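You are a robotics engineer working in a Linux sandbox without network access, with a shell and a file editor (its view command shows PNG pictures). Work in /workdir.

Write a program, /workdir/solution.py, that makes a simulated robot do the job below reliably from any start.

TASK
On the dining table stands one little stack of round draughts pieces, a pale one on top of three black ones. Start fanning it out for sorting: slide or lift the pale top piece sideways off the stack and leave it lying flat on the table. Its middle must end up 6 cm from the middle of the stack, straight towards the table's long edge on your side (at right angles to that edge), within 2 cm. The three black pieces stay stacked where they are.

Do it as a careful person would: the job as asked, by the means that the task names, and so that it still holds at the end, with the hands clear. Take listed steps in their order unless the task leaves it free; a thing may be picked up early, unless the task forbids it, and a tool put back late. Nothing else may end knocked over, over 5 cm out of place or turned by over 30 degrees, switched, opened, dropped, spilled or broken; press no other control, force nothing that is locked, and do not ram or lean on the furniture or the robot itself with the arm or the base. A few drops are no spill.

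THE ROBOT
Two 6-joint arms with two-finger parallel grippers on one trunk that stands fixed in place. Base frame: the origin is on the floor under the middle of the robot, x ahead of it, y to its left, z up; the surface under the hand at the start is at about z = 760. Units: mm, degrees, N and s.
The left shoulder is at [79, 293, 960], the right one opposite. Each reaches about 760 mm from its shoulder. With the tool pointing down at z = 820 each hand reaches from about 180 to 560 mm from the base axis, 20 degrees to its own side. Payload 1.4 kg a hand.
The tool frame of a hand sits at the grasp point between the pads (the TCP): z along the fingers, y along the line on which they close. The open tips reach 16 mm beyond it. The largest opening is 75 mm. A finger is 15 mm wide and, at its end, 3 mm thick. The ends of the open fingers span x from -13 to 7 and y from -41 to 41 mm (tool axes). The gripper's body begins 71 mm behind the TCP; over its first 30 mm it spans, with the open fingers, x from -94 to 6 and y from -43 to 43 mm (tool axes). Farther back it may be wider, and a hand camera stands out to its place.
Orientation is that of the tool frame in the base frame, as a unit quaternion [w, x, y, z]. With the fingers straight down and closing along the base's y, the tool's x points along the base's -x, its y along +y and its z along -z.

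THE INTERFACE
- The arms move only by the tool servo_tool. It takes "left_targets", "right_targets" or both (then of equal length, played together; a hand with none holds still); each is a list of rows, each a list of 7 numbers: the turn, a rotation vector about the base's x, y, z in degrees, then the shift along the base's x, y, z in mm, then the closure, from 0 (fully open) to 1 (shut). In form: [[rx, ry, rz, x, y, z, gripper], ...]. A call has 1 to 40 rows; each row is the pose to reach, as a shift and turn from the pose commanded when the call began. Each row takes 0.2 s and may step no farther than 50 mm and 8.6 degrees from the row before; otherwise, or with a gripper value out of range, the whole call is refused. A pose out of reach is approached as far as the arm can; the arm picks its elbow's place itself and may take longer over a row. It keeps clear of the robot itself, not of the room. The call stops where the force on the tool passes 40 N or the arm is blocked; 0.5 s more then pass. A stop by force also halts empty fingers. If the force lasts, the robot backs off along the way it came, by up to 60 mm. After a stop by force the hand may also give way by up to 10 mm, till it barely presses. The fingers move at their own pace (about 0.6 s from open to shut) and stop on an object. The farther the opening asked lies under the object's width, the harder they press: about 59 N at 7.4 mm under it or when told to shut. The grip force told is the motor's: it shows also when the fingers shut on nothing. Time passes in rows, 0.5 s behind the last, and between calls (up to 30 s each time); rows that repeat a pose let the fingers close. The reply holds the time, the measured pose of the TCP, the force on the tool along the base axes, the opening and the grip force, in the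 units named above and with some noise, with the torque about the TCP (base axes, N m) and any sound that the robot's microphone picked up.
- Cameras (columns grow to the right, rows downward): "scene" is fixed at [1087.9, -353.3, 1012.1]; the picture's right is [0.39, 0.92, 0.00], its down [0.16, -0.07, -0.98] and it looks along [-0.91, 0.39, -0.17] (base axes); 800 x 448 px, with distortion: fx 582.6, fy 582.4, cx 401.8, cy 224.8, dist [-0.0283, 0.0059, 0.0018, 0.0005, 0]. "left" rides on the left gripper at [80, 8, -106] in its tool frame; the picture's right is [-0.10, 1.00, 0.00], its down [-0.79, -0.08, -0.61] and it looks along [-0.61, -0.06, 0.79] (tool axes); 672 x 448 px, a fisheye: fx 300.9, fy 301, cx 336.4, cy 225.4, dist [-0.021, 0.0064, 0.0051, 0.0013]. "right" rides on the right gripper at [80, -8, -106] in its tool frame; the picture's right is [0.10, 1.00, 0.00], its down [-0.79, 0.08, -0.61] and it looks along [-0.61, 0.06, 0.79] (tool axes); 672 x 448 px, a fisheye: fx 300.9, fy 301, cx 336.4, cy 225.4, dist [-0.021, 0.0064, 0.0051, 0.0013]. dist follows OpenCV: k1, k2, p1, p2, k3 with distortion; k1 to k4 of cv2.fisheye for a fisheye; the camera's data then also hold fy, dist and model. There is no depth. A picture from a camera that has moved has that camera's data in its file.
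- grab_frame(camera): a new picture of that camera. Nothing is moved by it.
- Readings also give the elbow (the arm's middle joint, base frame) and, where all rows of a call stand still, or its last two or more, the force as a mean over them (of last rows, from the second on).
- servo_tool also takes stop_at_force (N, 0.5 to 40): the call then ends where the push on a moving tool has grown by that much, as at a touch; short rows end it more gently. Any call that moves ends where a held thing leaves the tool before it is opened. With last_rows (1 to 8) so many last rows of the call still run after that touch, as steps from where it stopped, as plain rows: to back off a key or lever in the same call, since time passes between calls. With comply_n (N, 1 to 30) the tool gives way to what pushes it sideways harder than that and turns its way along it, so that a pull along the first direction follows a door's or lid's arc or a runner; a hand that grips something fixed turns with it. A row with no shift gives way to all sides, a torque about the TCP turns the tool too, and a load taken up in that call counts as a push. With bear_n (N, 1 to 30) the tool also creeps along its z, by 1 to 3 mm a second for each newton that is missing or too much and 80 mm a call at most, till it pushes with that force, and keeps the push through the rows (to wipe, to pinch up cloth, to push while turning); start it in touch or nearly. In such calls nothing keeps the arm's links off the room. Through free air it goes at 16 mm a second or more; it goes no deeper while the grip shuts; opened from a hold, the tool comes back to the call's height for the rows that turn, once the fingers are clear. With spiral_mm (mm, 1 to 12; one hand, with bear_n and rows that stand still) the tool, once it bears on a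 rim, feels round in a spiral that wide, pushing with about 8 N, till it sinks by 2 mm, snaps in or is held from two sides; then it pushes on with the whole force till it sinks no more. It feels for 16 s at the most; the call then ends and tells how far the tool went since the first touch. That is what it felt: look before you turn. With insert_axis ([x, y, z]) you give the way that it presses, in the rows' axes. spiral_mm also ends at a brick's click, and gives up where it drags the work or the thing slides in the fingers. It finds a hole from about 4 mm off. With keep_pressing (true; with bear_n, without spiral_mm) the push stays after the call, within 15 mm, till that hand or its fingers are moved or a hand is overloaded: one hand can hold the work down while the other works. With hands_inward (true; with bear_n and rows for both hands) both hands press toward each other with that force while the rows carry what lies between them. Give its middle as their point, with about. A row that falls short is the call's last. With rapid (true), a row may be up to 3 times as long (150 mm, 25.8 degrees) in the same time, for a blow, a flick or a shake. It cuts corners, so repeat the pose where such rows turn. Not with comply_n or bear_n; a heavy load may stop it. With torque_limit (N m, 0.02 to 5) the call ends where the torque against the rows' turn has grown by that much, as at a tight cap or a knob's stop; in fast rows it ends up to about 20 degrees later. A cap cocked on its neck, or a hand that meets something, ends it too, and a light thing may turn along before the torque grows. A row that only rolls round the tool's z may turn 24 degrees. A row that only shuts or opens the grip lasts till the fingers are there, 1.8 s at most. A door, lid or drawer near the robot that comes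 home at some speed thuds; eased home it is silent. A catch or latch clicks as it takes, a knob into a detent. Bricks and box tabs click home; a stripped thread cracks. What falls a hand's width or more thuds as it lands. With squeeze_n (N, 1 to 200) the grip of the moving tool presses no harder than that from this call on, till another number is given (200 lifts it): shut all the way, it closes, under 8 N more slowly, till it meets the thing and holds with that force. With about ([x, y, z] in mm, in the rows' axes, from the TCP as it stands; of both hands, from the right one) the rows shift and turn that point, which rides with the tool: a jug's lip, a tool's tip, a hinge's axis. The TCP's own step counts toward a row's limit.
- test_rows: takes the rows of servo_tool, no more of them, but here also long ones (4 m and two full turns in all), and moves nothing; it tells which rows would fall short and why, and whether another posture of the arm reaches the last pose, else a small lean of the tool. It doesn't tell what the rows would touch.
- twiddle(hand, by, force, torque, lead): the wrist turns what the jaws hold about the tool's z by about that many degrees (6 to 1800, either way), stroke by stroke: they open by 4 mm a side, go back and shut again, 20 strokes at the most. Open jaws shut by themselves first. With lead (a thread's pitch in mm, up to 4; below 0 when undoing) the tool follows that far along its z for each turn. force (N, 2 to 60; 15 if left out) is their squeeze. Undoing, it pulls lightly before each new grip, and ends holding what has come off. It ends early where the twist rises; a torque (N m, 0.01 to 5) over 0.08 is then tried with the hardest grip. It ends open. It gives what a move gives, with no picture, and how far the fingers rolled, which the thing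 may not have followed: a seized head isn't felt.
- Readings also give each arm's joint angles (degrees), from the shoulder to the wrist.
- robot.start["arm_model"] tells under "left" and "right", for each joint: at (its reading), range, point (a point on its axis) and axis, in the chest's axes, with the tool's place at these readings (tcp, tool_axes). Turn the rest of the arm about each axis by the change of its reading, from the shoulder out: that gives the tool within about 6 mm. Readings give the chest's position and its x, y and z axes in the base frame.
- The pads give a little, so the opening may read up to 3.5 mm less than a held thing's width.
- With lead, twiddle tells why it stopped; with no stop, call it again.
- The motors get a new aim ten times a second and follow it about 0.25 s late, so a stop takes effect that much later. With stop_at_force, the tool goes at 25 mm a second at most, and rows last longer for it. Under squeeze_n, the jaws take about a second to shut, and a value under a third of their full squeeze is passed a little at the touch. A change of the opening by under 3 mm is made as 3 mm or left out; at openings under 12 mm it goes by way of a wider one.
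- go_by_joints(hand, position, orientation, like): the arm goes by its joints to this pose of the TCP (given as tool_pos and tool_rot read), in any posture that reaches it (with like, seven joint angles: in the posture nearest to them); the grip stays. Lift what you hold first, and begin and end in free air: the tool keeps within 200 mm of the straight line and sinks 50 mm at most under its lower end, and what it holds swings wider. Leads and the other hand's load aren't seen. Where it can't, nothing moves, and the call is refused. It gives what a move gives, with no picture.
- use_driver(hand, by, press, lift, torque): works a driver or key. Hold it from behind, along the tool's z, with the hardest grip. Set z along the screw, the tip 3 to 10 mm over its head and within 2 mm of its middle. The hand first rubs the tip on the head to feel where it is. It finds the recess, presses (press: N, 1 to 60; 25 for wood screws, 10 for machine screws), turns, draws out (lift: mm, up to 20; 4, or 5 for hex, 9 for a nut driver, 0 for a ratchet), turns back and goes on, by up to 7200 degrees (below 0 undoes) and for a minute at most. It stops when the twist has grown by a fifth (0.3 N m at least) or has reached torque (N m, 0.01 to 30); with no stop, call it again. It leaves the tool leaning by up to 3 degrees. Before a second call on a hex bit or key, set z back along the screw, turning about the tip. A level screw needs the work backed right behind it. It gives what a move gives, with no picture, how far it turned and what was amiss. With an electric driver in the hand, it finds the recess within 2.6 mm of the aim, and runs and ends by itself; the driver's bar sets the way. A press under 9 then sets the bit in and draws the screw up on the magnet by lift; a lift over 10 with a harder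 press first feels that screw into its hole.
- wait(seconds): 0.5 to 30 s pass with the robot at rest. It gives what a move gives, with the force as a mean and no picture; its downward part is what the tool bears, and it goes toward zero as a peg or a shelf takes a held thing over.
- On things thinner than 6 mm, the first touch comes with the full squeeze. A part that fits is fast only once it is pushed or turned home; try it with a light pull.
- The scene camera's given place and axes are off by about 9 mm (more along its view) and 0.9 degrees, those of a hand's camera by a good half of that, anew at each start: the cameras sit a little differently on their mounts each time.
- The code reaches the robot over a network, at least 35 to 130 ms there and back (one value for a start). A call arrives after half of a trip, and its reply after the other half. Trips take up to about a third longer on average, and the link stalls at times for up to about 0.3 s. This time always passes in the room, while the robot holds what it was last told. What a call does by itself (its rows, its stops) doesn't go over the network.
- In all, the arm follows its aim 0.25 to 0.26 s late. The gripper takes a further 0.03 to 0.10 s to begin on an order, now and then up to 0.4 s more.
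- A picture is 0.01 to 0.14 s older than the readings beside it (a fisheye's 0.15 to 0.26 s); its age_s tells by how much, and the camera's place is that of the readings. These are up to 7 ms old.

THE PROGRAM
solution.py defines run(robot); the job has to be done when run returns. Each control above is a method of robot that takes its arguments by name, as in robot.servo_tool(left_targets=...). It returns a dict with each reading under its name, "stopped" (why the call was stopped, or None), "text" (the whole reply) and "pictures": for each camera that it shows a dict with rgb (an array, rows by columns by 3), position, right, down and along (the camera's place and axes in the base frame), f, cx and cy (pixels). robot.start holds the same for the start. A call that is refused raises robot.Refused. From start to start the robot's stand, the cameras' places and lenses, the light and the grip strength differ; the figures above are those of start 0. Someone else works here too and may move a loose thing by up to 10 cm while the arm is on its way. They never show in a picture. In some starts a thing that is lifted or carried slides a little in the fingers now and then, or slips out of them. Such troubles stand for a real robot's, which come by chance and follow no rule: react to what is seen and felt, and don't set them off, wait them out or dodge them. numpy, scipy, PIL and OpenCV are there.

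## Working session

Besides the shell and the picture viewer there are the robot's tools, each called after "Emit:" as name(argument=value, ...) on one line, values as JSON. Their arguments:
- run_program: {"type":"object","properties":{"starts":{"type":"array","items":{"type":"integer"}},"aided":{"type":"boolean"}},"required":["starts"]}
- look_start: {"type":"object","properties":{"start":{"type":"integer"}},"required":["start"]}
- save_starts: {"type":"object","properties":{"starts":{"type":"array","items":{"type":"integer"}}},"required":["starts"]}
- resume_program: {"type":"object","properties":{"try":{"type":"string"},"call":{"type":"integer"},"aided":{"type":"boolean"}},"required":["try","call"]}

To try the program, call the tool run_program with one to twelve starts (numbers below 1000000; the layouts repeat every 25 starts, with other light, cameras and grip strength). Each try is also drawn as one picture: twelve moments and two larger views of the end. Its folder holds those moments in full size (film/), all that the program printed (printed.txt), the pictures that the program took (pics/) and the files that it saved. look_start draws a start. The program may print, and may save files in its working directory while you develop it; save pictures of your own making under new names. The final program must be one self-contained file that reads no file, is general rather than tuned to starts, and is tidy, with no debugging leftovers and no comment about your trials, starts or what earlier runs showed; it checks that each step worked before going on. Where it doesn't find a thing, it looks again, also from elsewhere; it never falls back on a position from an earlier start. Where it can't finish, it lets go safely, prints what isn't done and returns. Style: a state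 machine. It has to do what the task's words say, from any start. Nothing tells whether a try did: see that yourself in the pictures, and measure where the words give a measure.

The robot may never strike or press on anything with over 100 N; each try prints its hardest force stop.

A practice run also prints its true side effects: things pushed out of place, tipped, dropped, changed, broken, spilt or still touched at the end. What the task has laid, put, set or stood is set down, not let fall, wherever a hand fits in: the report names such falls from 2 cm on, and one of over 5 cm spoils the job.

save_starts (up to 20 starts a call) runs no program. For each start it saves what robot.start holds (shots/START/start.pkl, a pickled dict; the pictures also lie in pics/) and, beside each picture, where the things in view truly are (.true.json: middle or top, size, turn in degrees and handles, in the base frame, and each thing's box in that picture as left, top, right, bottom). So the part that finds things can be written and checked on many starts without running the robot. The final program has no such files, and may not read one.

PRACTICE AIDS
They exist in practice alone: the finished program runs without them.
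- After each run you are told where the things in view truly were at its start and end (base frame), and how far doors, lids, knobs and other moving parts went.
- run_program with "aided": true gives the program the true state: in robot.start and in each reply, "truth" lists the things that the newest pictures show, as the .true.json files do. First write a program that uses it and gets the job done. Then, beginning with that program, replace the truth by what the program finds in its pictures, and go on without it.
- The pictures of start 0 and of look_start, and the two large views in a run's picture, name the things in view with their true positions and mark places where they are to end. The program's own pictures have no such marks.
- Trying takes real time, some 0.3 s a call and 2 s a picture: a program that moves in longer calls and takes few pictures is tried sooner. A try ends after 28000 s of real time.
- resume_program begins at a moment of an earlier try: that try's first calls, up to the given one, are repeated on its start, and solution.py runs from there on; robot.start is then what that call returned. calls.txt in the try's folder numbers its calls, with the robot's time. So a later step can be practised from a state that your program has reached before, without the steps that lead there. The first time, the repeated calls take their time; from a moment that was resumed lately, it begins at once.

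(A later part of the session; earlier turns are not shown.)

View /workdir/runs/003_start0/film.png

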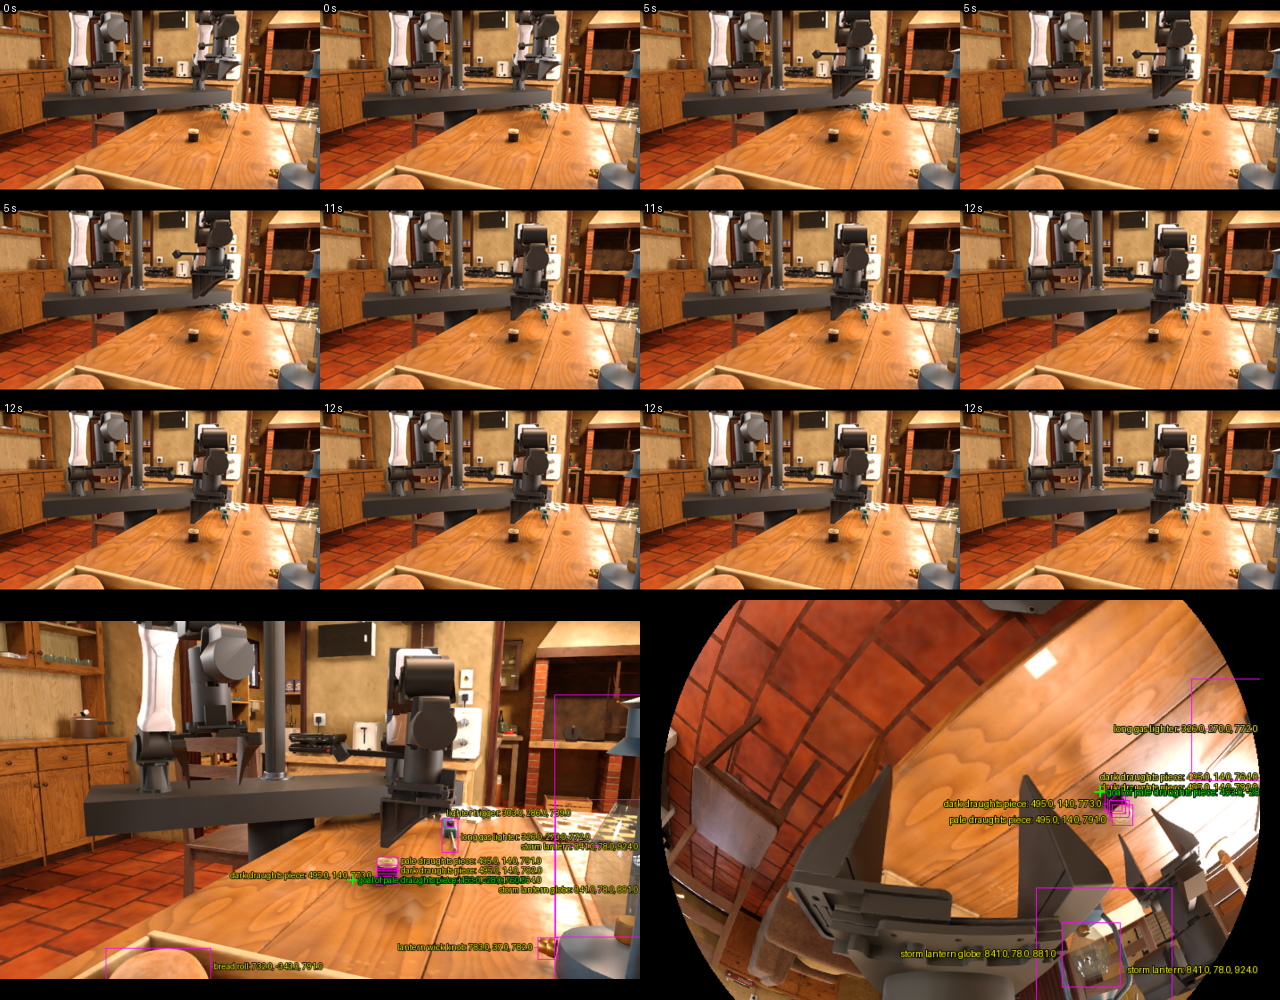

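```bash
cd /workdir; cat > solution.py <<'E'
import numpy as np, pickle, time
from scipy.spatial.transform import Rotation as Rot

def pose(r,h):
    q=r[h+'_tool_rot']; return np.array(r[h+'_tool_pos'],float), Rot.from_quat([*q[1:],q[0]])
def down(yaw,pitch): return Rot.from_euler('z',yaw,degrees=True)*Rot.from_euler('y',180-pitch,degrees=True)
def run(robot):
    log=[]
    r=robot.start; h='right'
    st=np.array([t for t in r['truth'] if t['name']=='pale draughts piece' and t['centre'][2]>785][0]['centre'])
    S={'r':r}
    def mv(p,R,g,step=25,hold=0,**k):
        p0,R0=pose(S['r'],h)
        d=p-p0; w=(R*R0.inv()).as_rotvec(degrees=True)
        n=int(max(1,np.ceil(np.linalg.norm(d)/step),np.ceil(np.linalg.norm(w)/6)))
        rows=[[*(w*(i+1)/n),*(d*(i+1)/n),g] for i in range(n)]
        rows+=[rows[-1]]*hold
        r=robot.servo_tool(**{h+'_targets':rows},**k); S['r']=r
        p1,R1=pose(r,h)
        print('t',r['time'],'cmd',np.round(d,1),'got',np.round(p1-p0,1),'err',np.round(p1-p,1),np.round((R1*R.inv()).as_rotvec(degrees=True),1),r['stopped'],r[h+'_wrist_force'],r[h+'_grip_width'],r[h+'_joint angles'],'reach' in r['text'])
        log.append(('mv',r))
        return r
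    def pic(c=h):
        r=robot.wait(seconds=0.5); S['r']=r; log.append(('wait',r)); print('  wait',r[h+'_tool_pos'],r[h+'_wrist_force'])
        r=robot.grab_frame(camera=c); log.append(('pic',r)); return r
    yaw=np.degrees(np.arctan2(st[1]+300,st[0]-60))
    R=down(yaw,25)
    u=np.array([np.cos(np.radians(yaw)),np.sin(np.radians(yaw)),0])
    for back,z,g in [(60,900,0),(40,850,0),(10,825,0),(10,825,1),(0,815,0.3)]:
        p=np.array([st[0],st[1],z])-back*u-16*R.apply([0,0,1])
        for i in range(3): mv(p,R,g)
        pic()
    pic('scene'); pic('left')
    print(S['r']['text'])
    pickle.dump(log,open('log.pkl','wb'))
E
```

```text
(no output)
```

Emit:
run_program(starts=[0,1], aided=true)

```text
start 0: the program ran to its end; ended at 24 s after 29 calls; force stops 0; side effects: none; picture: runs/004_start0/film.png
truly, at the start (base frame, mm): pale draughts piece middle [495.0, 14.0, 791.0], turned -135.0 degrees; dining table top [453.0, -42.0, 760.0], turned -135.0 degrees; dark draughts piece middle [495.0, 14.0, 782.0], turned -135.0 degrees; lighter trigger middle [303.0, 286.0, 789.0], slid to -0.0 (shut 0.0, open 4.0); long gas lighter middle [326.0, 270.0, 772.0], turned -35.0 degrees; dark draughts piece middle [495.0, 14.0, 773.0], turned -135.0 degrees; dark draughts piece middle [495.0, 14.0, 764.0], turned -135.0 degrees; three-two domino middle [136.0, 316.0, 764.0], turned -120.0 degrees; double-one domino middle [171.0, 378.0, 764.0], turned 134.0 degrees; five-one domino middle [116.0, 353.0, 764.0], turned -134.0 degrees; double-five domino middle [204.0, 440.0, 764.0], turned 121.0 degrees; double-blank domino middle [56.0, 286.0, 764.0], turned -11.0 degrees; two-blank domino middle [61.0, 322.0, 764.0], turned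 169.0 degrees; three-one domino middle [159.0, 438.0, 764.0], turned 102.0 degrees; double-three domino middle [123.0, 411.0, 764.0], turned -85.0 degrees; six-blank domino middle [63.0, 364.0, 764.0], turned -178.0 degrees
truly, at the end (base frame, mm): pale draughts piece middle [495.0, 14.0, 791.0], turned -135.0 degrees; dining table top [453.0, -42.0, 760.0], turned -135.0 degrees; dark draughts piece middle [495.0, 14.0, 782.0], turned -135.0 degrees; dark draughts piece middle [495.0, 14.0, 773.0], turned -135.0 degrees; dark draughts piece middle [495.0, 14.0, 764.0], turned -135.0 degrees; lighter trigger middle [303.0, 286.0, 789.0], slid to -0.0 (shut 0.0, open 4.0); long gas lighter middle [326.0, 270.0, 772.0], turned -35.0 degrees; lantern wick knob middle [783.0, 37.0, 782.0], turned to 0.0 degrees (shut 0.0, open 120.0); three-two domino middle [136.0, 316.0, 764.0], turned -120.0 degrees; double-one domino middle [171.0, 378.0, 764.0], turned 134.0 degrees; five-one domino middle [116.0, 353.0, 764.0], turned -134.0 degrees; double-five domino middle [204.0, 440.0, 764.0], turned 121.0 degrees; storm lantern middle [841.0, 78.0, 924.0], turned -55.0 degrees; storm lantern globe middle [841.0, 78.0, 881.0], slid to -0.0 (shut 0.0, open 40.0); three-one domino middle [159.0, 438.0, 764.0], turned 102.0 degrees; double-three domino middle [123.0, 411.0, 764.0], turned -85.0 degrees
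truly, parts that move: lighter trigger slides from 0 (shut) to 4 (open) mm: -0 at the start, -0 to -0 on the way, -0 at the end; lantern wick knob turns from 0 (shut) to 120 (open) degrees: 0 at the start, 0 to 0 on the way, 0 at the end; storm lantern globe slides from 0 (shut) to 40 (open) mm: -0 at the start, -0 to -0 on the way, -0 at the end
.3, 35.7, 90.2, 0.0] False
  wait [458.1, -12.2, 864.3] [0.2, 0.2, -0.6]
t 10.5 cmd [ 23.3  16.4 -24.8] got [ 19.3  13.9 -25.9] err [-4.  -2.5 -1.1] [-0.4  0.2  0.1] None [-6.8, -4.7, -0.2] 75.0 [35.9, 46.5, 0.0, 72.5, 36.3, 90.2, -0.1] False
t 11.3 cmd [4.  2.5 1.1] got [5.7 3.7 2.7] err [1.7 1.2 1.6] [ 0.1 -0.1 -0. ] None [2.4, 1.5, 0.7] 75.0 [35.8, 47.6, 0.0, 70.1, 37.2, 90.0, 0.0] False
t 12.1 cmd [-1.7 -1.2 -1.6] got [-0.5  0.  -0.8] err [1.2 1.2 0.8] [ 0.1 -0.1  0.1] None [1.4, 0.9, 2.3] 75.0 [35.9, 47.6, 0.0, 70.3, 37.0, 90.0, 0.0] False
  wait [482.6, 5.4, 840.3] [1.8, 0.5, 0.7]
t 14.6 cmd [-1.2 -1.2 -0.8] got [-2.3 -1.8 -3.9] err [-1.1 -0.6 -3.1] [-0.3  0.3 -0.1] None [1.3, 1.8, 0.2] 0.0 [35.8, 47.5, 0.0, 71.2, 36.8, 90.0, 0.0] False
t 15.4 cmd [1.1 0.6 3.1] got [1.1 0.  0.9] err [-0.  -0.6 -2.2] [-0.1  0.2 -0. ] None [6.9, 3.5, -0.4] 0.0 [35.8, 47.5, 0.0, 71.0, 36.7, 90.0, 0.0] False
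t 16.2 cmd [0.  0.6 2.2] got [-0.3  0.4  0. ] err [-0.3 -0.2 -2.2] [-0.1  0.2 -0. ] None [0.0, 0.1, -0.8] 0.0 [35.8, 47.5, 0.0, 71.0, 36.7, 90.0, 0.0] False
  wait [481.1, 4.0, 837.2] [0.0, 1.3, -0.5]
t 18.7 cmd [ 8.4  6.  -7.7] got [7.5 5.8 0.5] err [-0.9 -0.2  8.2] [ 0.4 -0.6 -0. ] None [-5.4, -2.8, 0.3] 52.9 [35.8, 49.0, 0.0, 68.5, 36.8, 90.0, 0.0] False
t 19.6 cmd [ 0.9  0.2 -8.2] got [ 0.3  0.2 -9.2] err [-0.6 -0.  -1. ] [0.1 0.3 0.1] None [-5.1, -3.7, 0.9] 52.9 [35.8, 50.6, 0.0, 67.6, 37.0, 89.8, 0.0] False
t 20.4 cmd [0.6 0.  1. ] got [1.3 0.5 0.9] err [ 0.7  0.5 -0.1] [0.2 0.2 0. ] None [-6.3, -4.5, 0.0] 52.9 [35.7, 50.7, 0.0, 67.3, 37.1, 89.7, 0.0] False
  wait [490.2, 10.6, 829.5] [-5.8, -3.1, 0.7]
  wait [490.3, 10.6, 829.5] [-5.0, -3.1, 0.1]
  wait [490.4, 10.6, 829.5] [-5.0, -3.1, 0.2]
time: 23.9
left_tool_pos: [356.8, 170.0, 945.8]
left_tool_rot: [0.002, 0.001, 1.0, 0.003]
left_wrist_force: [-0.7, 1.0, 0.3]
left_mean force: [0.1, 0.22, 0.22]
left_wrist_torque: [0.02, -0.02, 0.01]
left_grip_width: 75.0
left_finger_force: 0.1
left_joint angles: [21.1, 20.6, 0.0, 87.8, 71.5, 90.4, 21.0]
left_elbow: [165.8, 259.0, 1207.3]
right_tool_pos: [490.4, 10.6, 829.5]
right_tool_rot: [0.206, -0.3, 0.929, 0.069]
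right_wrist_force: [-5.0, -3.1, 0.2]
right_mean force: [-5.22, -3.58, -0.08]
right_wrist_torque: [-0.02, -0.02, 0.02]
right_grip_width: 52.9
right_finger_force: 0.1
right_joint angles: [35.7, 50.7, 0.0, 67.2, 37.1, 89.7, 0.0]
right_elbow: [242.0, -168.8, 1127.1]
chest position: [0.2, -0.2, 960.1]
chest axes: [[1.0, 0.0, 0.0], [0.0, 1.0, 0.0], [0.0, 0.0, 1.0]]

start 1: the program ran to its end; ended at 22 s after 29 calls; force stops 0; side effects: none; picture: runs/004_start1/film.png
truly, at the start (base frame, mm): pale draughts piece middle [424.0, 85.0, 791.0], turned -135.0 degrees; dining table top [382.0, 28.0, 760.0], turned -135.0 degrees; dark draughts piece middle [424.0, 85.0, 782.0], turned -135.0 degrees; dark draughts piece middle [424.0, 85.0, 773.0], turned -135.0 degrees; dark draughts piece middle [424.0, 85.0, 764.0], turned -135.0 degrees; lighter trigger middle [233.0, 357.0, 789.0], slid to -0.0 (shut 0.0, open 4.0); long gas lighter middle [256.0, 341.0, 772.0], turned -35.0 degrees; bread roll middle [661.0, -272.0, 791.0]; three-two domino middle [65.0, 387.0, 764.0], turned -120.0 degrees; double-one domino middle [100.0, 449.0, 764.0], turned 134.0 degrees; bread tray middle [742.0, -276.0, 782.0], turned -45.0 degrees; lantern wick knob middle [712.0, 108.0, 782.0], turned to 0.0 degrees (shut 0.0, open 120.0); double-five domino middle [133.0, 510.0, 764.0], turned 121.0 degrees; bread roll middle [781.0, -237.0, 791.0]; storm lantern globe middle [770.0, 148.0, 881.0], slid to -0.0 (shut 0.0, open 40.0); three-one domino middle [88.0, 509.0, 764.0], turned 102.0 degrees
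truly, at the end (base frame, mm): pale draughts piece middle [424.0, 85.0, 791.0], turned -135.0 degrees; dining table top [382.0, 28.0, 760.0], turned -135.0 degrees; dark draughts piece middle [424.0, 85.0, 782.0], turned -135.0 degrees; dark draughts piece middle [424.0, 85.0, 773.0], turned -135.0 degrees; dark draughts piece middle [424.0, 85.0, 764.0], turned -135.0 degrees; lighter trigger middle [233.0, 357.0, 789.0], slid to -0.0 (shut 0.0, open 4.0); long gas lighter middle [256.0, 341.0, 772.0], turned -35.0 degrees; lantern wick knob middle [712.0, 108.0, 782.0], turned to 0.0 degrees (shut 0.0, open 120.0); storm lantern middle [771.0, 148.0, 924.0], turned -55.0 degrees; storm lantern globe middle [770.0, 148.0, 881.0], slid to -0.0 (shut 0.0, open 40.0); three-two domino middle [65.0, 387.0, 764.0], turned -120.0 degrees; double-one domino middle [100.0, 449.0, 764.0], turned 134.0 degrees; bread roll middle [661.0, -272.0, 791.0]; double-five domino middle [133.0, 510.0, 764.0], turned 121.0 degrees; three-one domino middle [88.0, 509.0, 764.0], turned 102.0 degrees
truly, parts that move: lighter trigger slides from 0 (shut) to 4 (open) mm: -0 at the start, -0 to -0 on the way, -0 at the end; lantern wick knob turns from 0 (shut) to 120 (open) degrees: 0 at the start, 0 to 0 on the way, 0 at the end; storm lantern globe slides from 0 (shut) to 40 (open) mm: -0 at the start, -0 to -0 on the way, -0 at the end
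863.0] [-0.4, -1.3, 0.3]
t 9.7 cmd [ 21.2  21.5 -23.5] got [ 19.2  19.8 -21.1] err [-2.  -1.7  2.4] [ 0.1 -0.1  0.1] None [-6.0, -6.1, -0.7] 75.0 [46.6, 44.8, 0.0, 74.8, 35.3, 89.9, -0.1] False
t 10.4 cmd [ 2.   1.7 -2.4] got [ 0.5  0.7 -0.8] err [-1.5 -1.   1.6] [ 0.  -0.   0.1] None [-4.0, -4.4, 0.2] 75.0 [46.6, 45.0, 0.0, 74.6, 35.3, 89.9, -0.1] False
t 11.2 cmd [ 1.5  1.  -1.6] got [0. 0. 0.] err [-1.5 -1.   1.6] [ 0.  -0.   0.1] None [-3.8, -5.4, -0.9] 75.0 [46.6, 45.0, 0.0, 74.6, 35.3, 89.9, -0.1] False
  wait [411.0, 71.8, 841.2] [-3.9, -4.1, 0.5]
t 13.0 cmd [ 1.5  1.  -1.7] got [ 0.1  0.  -0.3] err [-1.4 -1.   1.4] [ 0.  -0.   0.1] None [-4.4, -5.2, 1.4] 0.0 [46.6, 45.1, 0.0, 74.6, 35.3, 89.9, -0.1] False
t 13.8 cmd [ 1.4  1.  -1.4] got [0.  0.  0.1] err [-1.4 -1.   1.5] [ 0.  -0.   0.1] None [-2.9, -2.0, -0.5] 0.0 [46.6, 45.1, 0.0, 74.6, 35.3, 89.9, -0.1] False
t 14.5 cmd [ 1.4  1.  -1.5] got [0. 0. 0.] err [-1.4 -1.   1.5] [ 0.  -0.   0.1] None [-2.1, -2.7, 1.0] 0.0 [46.6, 45.1, 0.0, 74.6, 35.3, 89.9, -0.1] False
  wait [411.1, 71.8, 841.0] [-3.1, -1.8, 0.1]
t 16.9 cmd [  8.3   8.3 -11.5] got [-0.2  0.1 -0.3] err [-8.5 -8.2 11.2] [ 0.  -0.   0.1] None [-4.0, -3.4, 1.0] 52.5 [46.6, 45.1, 0.0, 74.6, 35.3, 89.9, -0.1] True
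t 17.6 cmd [  8.5   8.2 -11.2] got [0. 0. 0.] err [-8.5 -8.2 11.2] [ 0.  -0.   0.1] None [-3.1, -3.0, 0.1] 52.5 [46.6, 45.1, 0.0, 74.6, 35.3, 89.9, -0.1] True
t 18.4 cmd [  8.5   8.2 -11.2] got [0.  0.1 0. ] err [-8.5 -8.1 11.2] [ 0.  -0.   0.1] None [-3.5, -3.9, 0.2] 52.5 [46.6, 45.1, 0.0, 74.6, 35.3, 89.9, -0.1] True
  wait [410.9, 72.0, 840.7] [-2.7, -4.0, -0.1]
  wait [411.0, 72.0, 840.7] [-3.1, -2.7, 0.3]
  wait [411.0, 72.1, 840.7] [-2.7, -3.1, 0.1]
time: 21.6
left_tool_pos: [341.8, 195.9, 957.2]
left_tool_rot: [-0.005, -0.001, 1.0, 0.005]
left_wrist_force: [-0.2, 0.4, 0.2]
left_mean force: [-0.06, 0.01, -0.28]
left_wrist_torque: [0.02, 0.0, -0.03]
left_grip_width: 75.0
left_finger_force: 0.1
left_joint angles: [17.9, 16.1, 0.0, 91.4, 73.2, 90.4, 18.0]
left_elbow: [149.0, 270.9, 1214.2]
right_tool_pos: [411.0, 72.1, 840.7]
right_tool_rot: [0.199, -0.387, 0.896, 0.086]
right_wrist_force: [-2.7, -3.1, 0.1]
right_mean force: [-3.31, -3.64, -0.23]
right_wrist_torque: [-0.03, -0.06, 0.0]
right_grip_width: 52.5
right_finger_force: 0.0
right_joint angles: [46.6, 45.1, 0.0, 74.5, 35.3, 89.9, -0.1]
right_elbow: [201.9, -149.0, 1146.0]
chest position: [-0.0, -0.1, 959.9]
chest axes: [[1.0, 0.0, 0.0], [0.0, 1.0, 0.0], [0.0, 0.0, 1.0]]
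```

```bash
cd /workdir; cat runs/004_start0/printed.txt | head -22; cat runs/004_start1/printed.txt | head -24; python3 - <<'E'
import pickle,cv2,numpy as np
ims=[]
for s in [0,1]:
    L=pickle.load(open(f'runs/004_start{s}/log.pkl','rb'))
    for k,r in L:
        if k=='mv':
            for l in r['text'].split('\n'):
                if 'reach' in l: print(l)
    P=[list(r['pictures'].values())[0]['rgb'][:,:,::-1] for k,r in L if k=='pic']
    ims+= P[:5]+[cv2.resize(P[5],(672,448))]
cv2.imwrite('v/a.png',np.vstack([np.hstack(ims[i:i+3]) for i in range(0,12,3)]))
E
```

```text
t 2.4 cmd [ 80.  202.8  -5.7] got [ 78.7 199.9  -3.3] err [-1.3 -2.9  2.4] [ 0.2  0.4 -0.2] None [-8.0, -5.8, -2.0] 75.0 [35.5, 31.0, 0.0, 80.3, 43.9, 89.7, 0.1] False
t 3.3 cmd [ 1.3  2.9 -2.4] got [ 0.4  3.3 -2.3] err [-0.9  0.4  0.1] [0.2 0.3 0. ] None [-3.8, -3.1, -1.4] 75.0 [35.8, 31.5, 0.0, 80.0, 43.7, 89.8, 0.1] False
t 4.1 cmd [ 0.9 -0.4 -0.1] got [2.1 0.2 0.7] err [1.2 0.6 0.8] [ 0.1 -0.5 -0. ] None [-3.4, -3.2, 0.3] 75.0 [35.9, 31.5, 0.0, 80.0, 43.1, 90.3, 0.1] False
  wait [442.0, -24.4, 915.4] [-0.9, -2.1, -0.1]
t 6.5 cmd [ 15.1  11.  -50.9] got [ 16.1  12.  -50.2] err [1.  1.  0.7] [-0.1 -0.3  0. ] None [-5.0, -4.2, 0.7] 75.0 [36.0, 38.7, 0.0, 80.0, 36.3, 90.3, -0.1] False
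t 7.5 cmd [-1.  -1.  -0.7] got [ 0.5 -0.5 -1. ] err [ 1.5  0.5 -0.3] [ 0.1 -0.3 -0.1] None [-5.1, -3.2, 0.5] 75.0 [35.8, 38.6, 0.0, 80.3, 35.7, 90.2, 0.0] False
t 8.3 cmd [-1.5 -0.5  0.3] got [-0.4  0.7  0.2] err [ 1.1  1.2 -0.1] [ 0.  -0.4  0.1] None [0.4, -0.6, 0.5] 75.0 [35.9, 38.6, 0.0, 80.3, 35.7, 90.2, 0.0] False
  wait [458.1, -12.2, 864.3] [0.2, 0.2, -0.6]
t 10.5 cmd [ 23.3  16.4 -24.8] got [ 19.3  13.9 -25.9] err [-4.  -2.5 -1.1] [-0.4  0.2  0.1] None [-6.8, -4.7, -0.2] 75.0 [35.9, 46.5, 0.0, 72.5, 36.3, 90.2, -0.1] False
t 11.3 cmd [4.  2.5 1.1] got [5.7 3.7 2.7] err [1.7 1.2 1.6] [ 0.1 -0.1 -0. ] None [2.4, 1.5, 0.7] 75.0 [35.8, 47.6, 0.0, 70.1, 37.2, 90.0, 0.0] False
t 12.1 cmd [-1.7 -1.2 -1.6] got [-0.5  0.  -0.8] err [1.2 1.2 0.8] [ 0.1 -0.1  0.1] None [1.4, 0.9, 2.3] 75.0 [35.9, 47.6, 0.0, 70.3, 37.0, 90.0, 0.0] False
  wait [482.6, 5.4, 840.3] [1.8, 0.5, 0.7]
t 14.6 cmd [-1.2 -1.2 -0.8] got [-2.3 -1.8 -3.9] err [-1.1 -0.6 -3.1] [-0.3  0.3 -0.1] None [1.3, 1.8, 0.2] 0.0 [35.8, 47.5, 0.0, 71.2, 36.8, 90.0, 0.0] False
t 15.4 cmd [1.1 0.6 3.1] got [1.1 0.  0.9] err [-0.  -0.6 -2.2] [-0.1  0.2 -0. ] None [6.9, 3.5, -0.4] 0.0 [35.8, 47.5, 0.0, 71.0, 36.7, 90.0, 0.0] False
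t 16.2 cmd [0.  0.6 2.2] got [-0.3  0.4  0. ] err [-0.3 -0.2 -2.2] [-0.1  0.2 -0. ] None [0.0, 0.1, -0.8] 0.0 [35.8, 47.5, 0.0, 71.0, 36.7, 90.0, 0.0] False
  wait [481.1, 4.0, 837.2] [0.0, 1.3, -0.5]
t 18.7 cmd [ 8.4  6.  -7.7] got [7.5 5.8 0.5] err [-0.9 -0.2  8.2] [ 0.4 -0.6 -0. ] None [-5.4, -2.8, 0.3] 52.9 [35.8, 49.0, 0.0, 68.5, 36.8, 90.0, 0.0] False
t 19.6 cmd [ 0.9  0.2 -8.2] got [ 0.3  0.2 -9.2] err [-0.6 -0.  -1. ] [0.1 0.3 0.1] None [-5.1, -3.7, 0.9] 52.9 [35.8, 50.6, 0.0, 67.6, 37.0, 89.8, 0.0] False
t 20.4 cmd [0.6 0.  1. ] got [1.3 0.5 0.9] err [ 0.7  0.5 -0.1] [0.2 0.2 0. ] None [-6.3, -4.5, 0.0] 52.9 [35.7, 50.7, 0.0, 67.3, 37.1, 89.7, 0.0] False
  wait [490.2, 10.6, 829.5] [-5.8, -3.1, 0.7]
  wait [490.3, 10.6, 829.5] [-5.0, -3.1, 0.1]
  wait [490.4, 10.6, 829.5] [-5.0, -3.1, 0.2]
t 2.4 cmd [  0.7 158.2  -6.5] got [  2.4 156.3  -4. ] err [ 1.7 -1.9  2.5] [ 0.1 -0.3 -0.4] None [-0.5, -1.7, 0.9] 75.0 [46.3, 29.6, 0.0, 82.5, 42.6, 90.2, 0.1] False
t 3.1 cmd [-1.7  1.9 -2.5] got [-2.1  1.7 -1.7] err [-0.4 -0.2  0.8] [-0.1  0.1  0.1] None [-4.3, -4.7, -0.6] 75.0 [46.6, 30.0, 0.0, 82.2, 42.9, 90.0, -0.1] False
t 3.9 cmd [ 0.4  0.2 -0.8] got [ 0.9  0.9 -0.7] err [0.5 0.7 0.1] [-0.1  0.1  0.1] None [0.1, 0.6, 1.4] 75.0 [46.6, 30.2, 0.0, 82.0, 42.8, 90.0, -0.1] False
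  wait [378.5, 37.2, 914.5] [-2.1, -2.7, 0.4]
t 6.1 cmd [ 13.4  13.8 -50. ] got [ 14.4  15.2 -47.1] err [1.  1.4 2.9] [ 0.3 -0.3 -0.1] None [1.1, 1.7, 1.3] 75.0 [46.6, 36.9, 0.0, 82.4, 35.3, 89.9, 0.1] False
t 6.9 cmd [-1.  -1.4 -2.9] got [-0.7 -2.  -4.6] err [ 0.3 -0.6 -1.7] [ 0.1 -0.1 -0. ] None [-4.8, -4.0, 0.3] 75.0 [46.5, 37.0, 0.0, 83.3, 34.6, 90.0, -0.1] False
t 7.6 cmd [-0.3  0.6  1.7] got [-0.9  0.9  0.1] err [-0.6  0.3 -1.6] [ 0.1 -0.1  0.2] None [-2.1, -3.2, 0.5] 75.0 [46.7, 37.0, 0.0, 83.2, 34.7, 89.9, -0.1] False
  wait [391.3, 51.3, 863.0] [-0.4, -1.3, 0.3]
t 9.7 cmd [ 21.2  21.5 -23.5] got [ 19.2  19.8 -21.1] err [-2.  -1.7  2.4] [ 0.1 -0.1  0.1] None [-6.0, -6.1, -0.7] 75.0 [46.6, 44.8, 0.0, 74.8, 35.3, 89.9, -0.1] False
t 10.4 cmd [ 2.   1.7 -2.4] got [ 0.5  0.7 -0.8] err [-1.5 -1.   1.6] [ 0.  -0.   0.1] None [-4.0, -4.4, 0.2] 75.0 [46.6, 45.0, 0.0, 74.6, 35.3, 89.9, -0.1] False
t 11.2 cmd [ 1.5  1.  -1.6] got [0. 0. 0.] err [-1.5 -1.   1.6] [ 0.  -0.   0.1] None [-3.8, -5.4, -0.9] 75.0 [46.6, 45.0, 0.0, 74.6, 35.3, 89.9, -0.1] False
  wait [411.0, 71.8, 841.2] [-3.9, -4.1, 0.5]
t 13.0 cmd [ 1.5  1.  -1.7] got [ 0.1  0.  -0.3] err [-1.4 -1.   1.4] [ 0.  -0.   0.1] None [-4.4, -5.2, 1.4] 0.0 [46.6, 45.1, 0.0, 74.6, 35.3, 89.9, -0.1] False
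t 13.8 cmd [ 1.4  1.  -1.4] got [0.  0.  0.1] err [-1.4 -1.   1.5] [ 0.  -0.   0.1] None [-2.9, -2.0, -0.5] 0.0 [46.6, 45.1, 0.0, 74.6, 35.3, 89.9, -0.1] False
t 14.5 cmd [ 1.4  1.  -1.5] got [0. 0. 0.] err [-1.4 -1.   1.5] [ 0.  -0.   0.1] None [-2.1, -2.7, 1.0] 0.0 [46.6, 45.1, 0.0, 74.6, 35.3, 89.9, -0.1] False
  wait [411.1, 71.8, 841.0] [-3.1, -1.8, 0.1]
t 16.9 cmd [  8.3   8.3 -11.5] got [-0.2  0.1 -0.3] err [-8.5 -8.2 11.2] [ 0.  -0.   0.1] None [-4.0, -3.4, 1.0] 52.5 [46.6, 45.1, 0.0, 74.6, 35.3, 89.9, -0.1] True
t 17.6 cmd [  8.5   8.2 -11.2] got [0. 0. 0.] err [-8.5 -8.2 11.2] [ 0.  -0.   0.1] None [-3.1, -3.0, 0.1] 52.5 [46.6, 45.1, 0.0, 74.6, 35.3, 89.9, -0.1] True
t 18.4 cmd [  8.5   8.2 -11.2] got [0.  0.1 0. ] err [-8.5 -8.1 11.2] [ 0.  -0.   0.1] None [-3.5, -3.9, 0.2] 52.5 [46.6, 45.1, 0.0, 74.6, 35.3, 89.9, -0.1] True
  wait [410.9, 72.0, 840.7] [-2.7, -4.0, -0.1]
  wait [411.0, 72.0, 840.7] [-3.1, -2.7, 0.3]
  wait [411.0, 72.1, 840.7] [-2.7, -3.1, 0.1]
time: 21.6
left_tool_pos: [341.8, 195.9, 957.2]
right hand out of reach, approached as far as the arm can: row 1 (row 1: the arm would meet the other arm; short by 17.0 mm and 0.0 degrees)
right hand out of reach, approached as far as the arm can: row 1 (row 1: the arm would meet the other arm; short by 17.0 mm and 0.0 degrees)
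right hand out of reach, approached as far as the arm can: row 1 (row 1: the arm would meet the other arm; short by 16.0 mm and 0.0 degrees)
```

View /workdir/v/a.png

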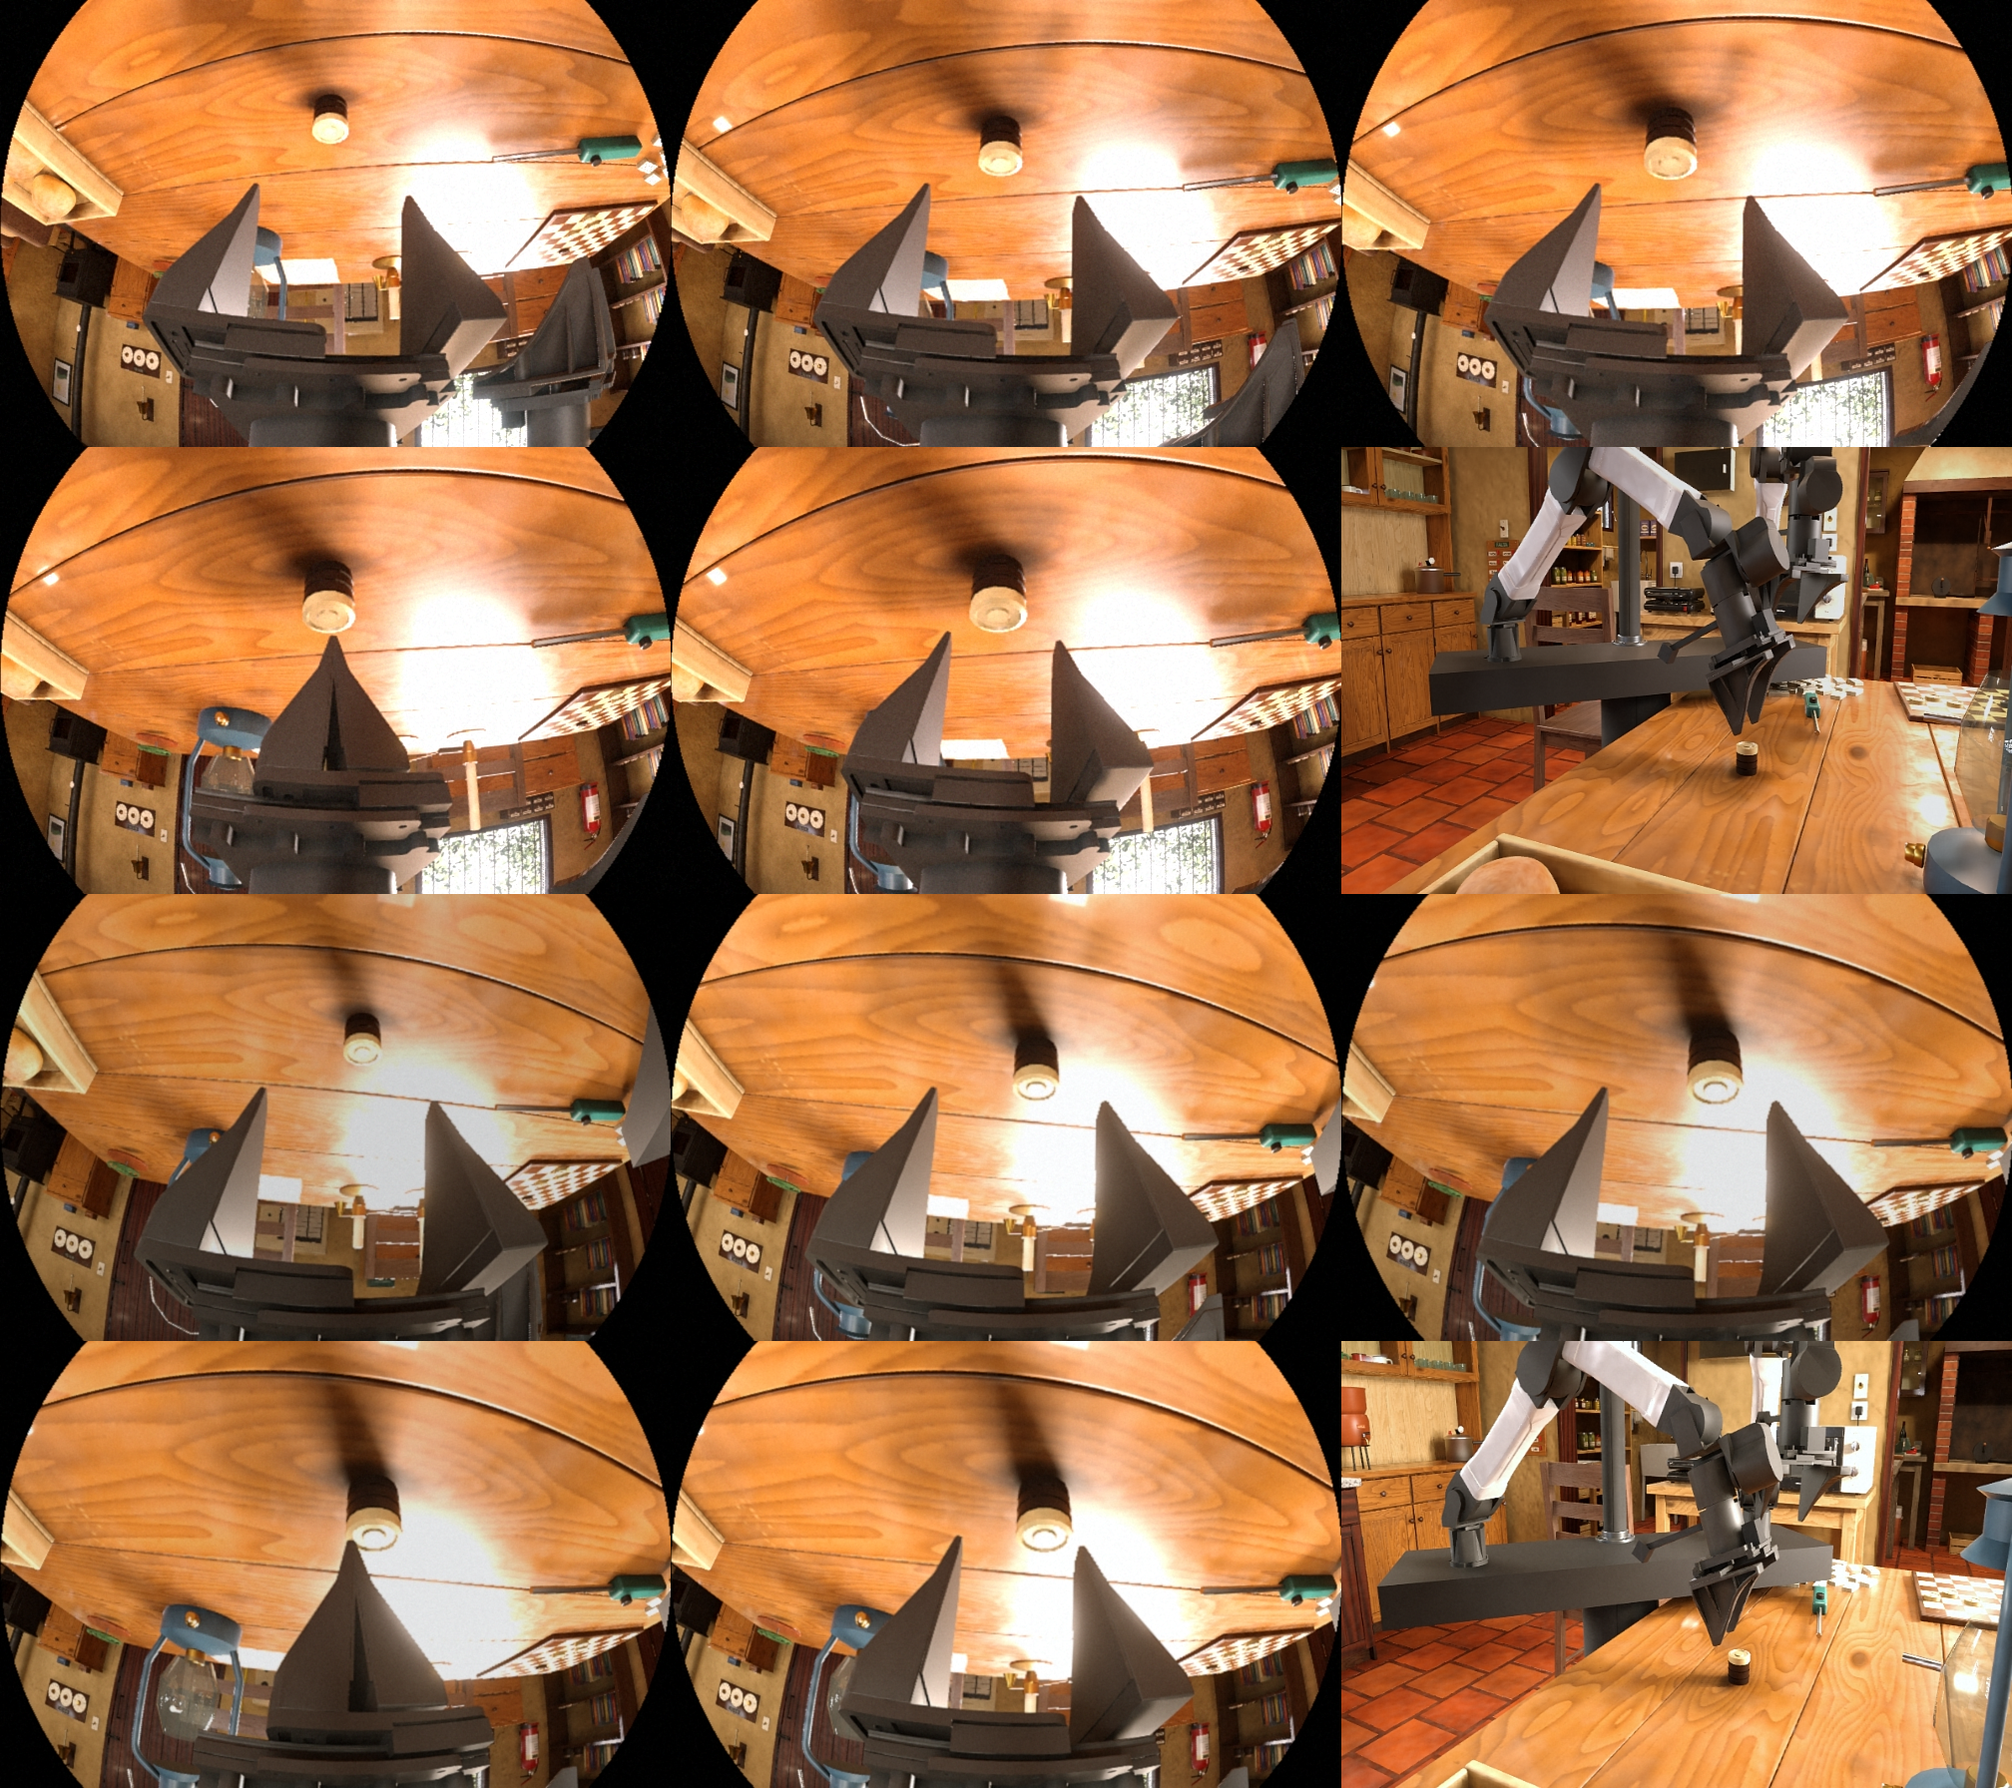

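```bash
cd /workdir; python3 - <<'E'
import pickle,cv2,numpy as np
ims=[]
for s in [0,1]:
    L=pickle.load(open(f'runs/004_start{s}/log.pkl','rb'))
    P=[list(r['pictures'].values())[0]['rgb'][:,:,::-1] for k,r in L if k=='pic']
    x0=250 if s==0 else 270
    a=cv2.resize(P[4][100:260,x0:x0+170],None,fx=6,fy=6,interpolation=cv2.INTER_CUBIC)
    b=cv2.resize(P[5][220:380,400:550],None,fx=6,fy=6,interpolation=cv2.INTER_CUBIC)
    ims.append(np.hstack([a,b]))
cv2.imwrite('v/a.png',np.vstack(ims))
E
```

```text
(no output)
```

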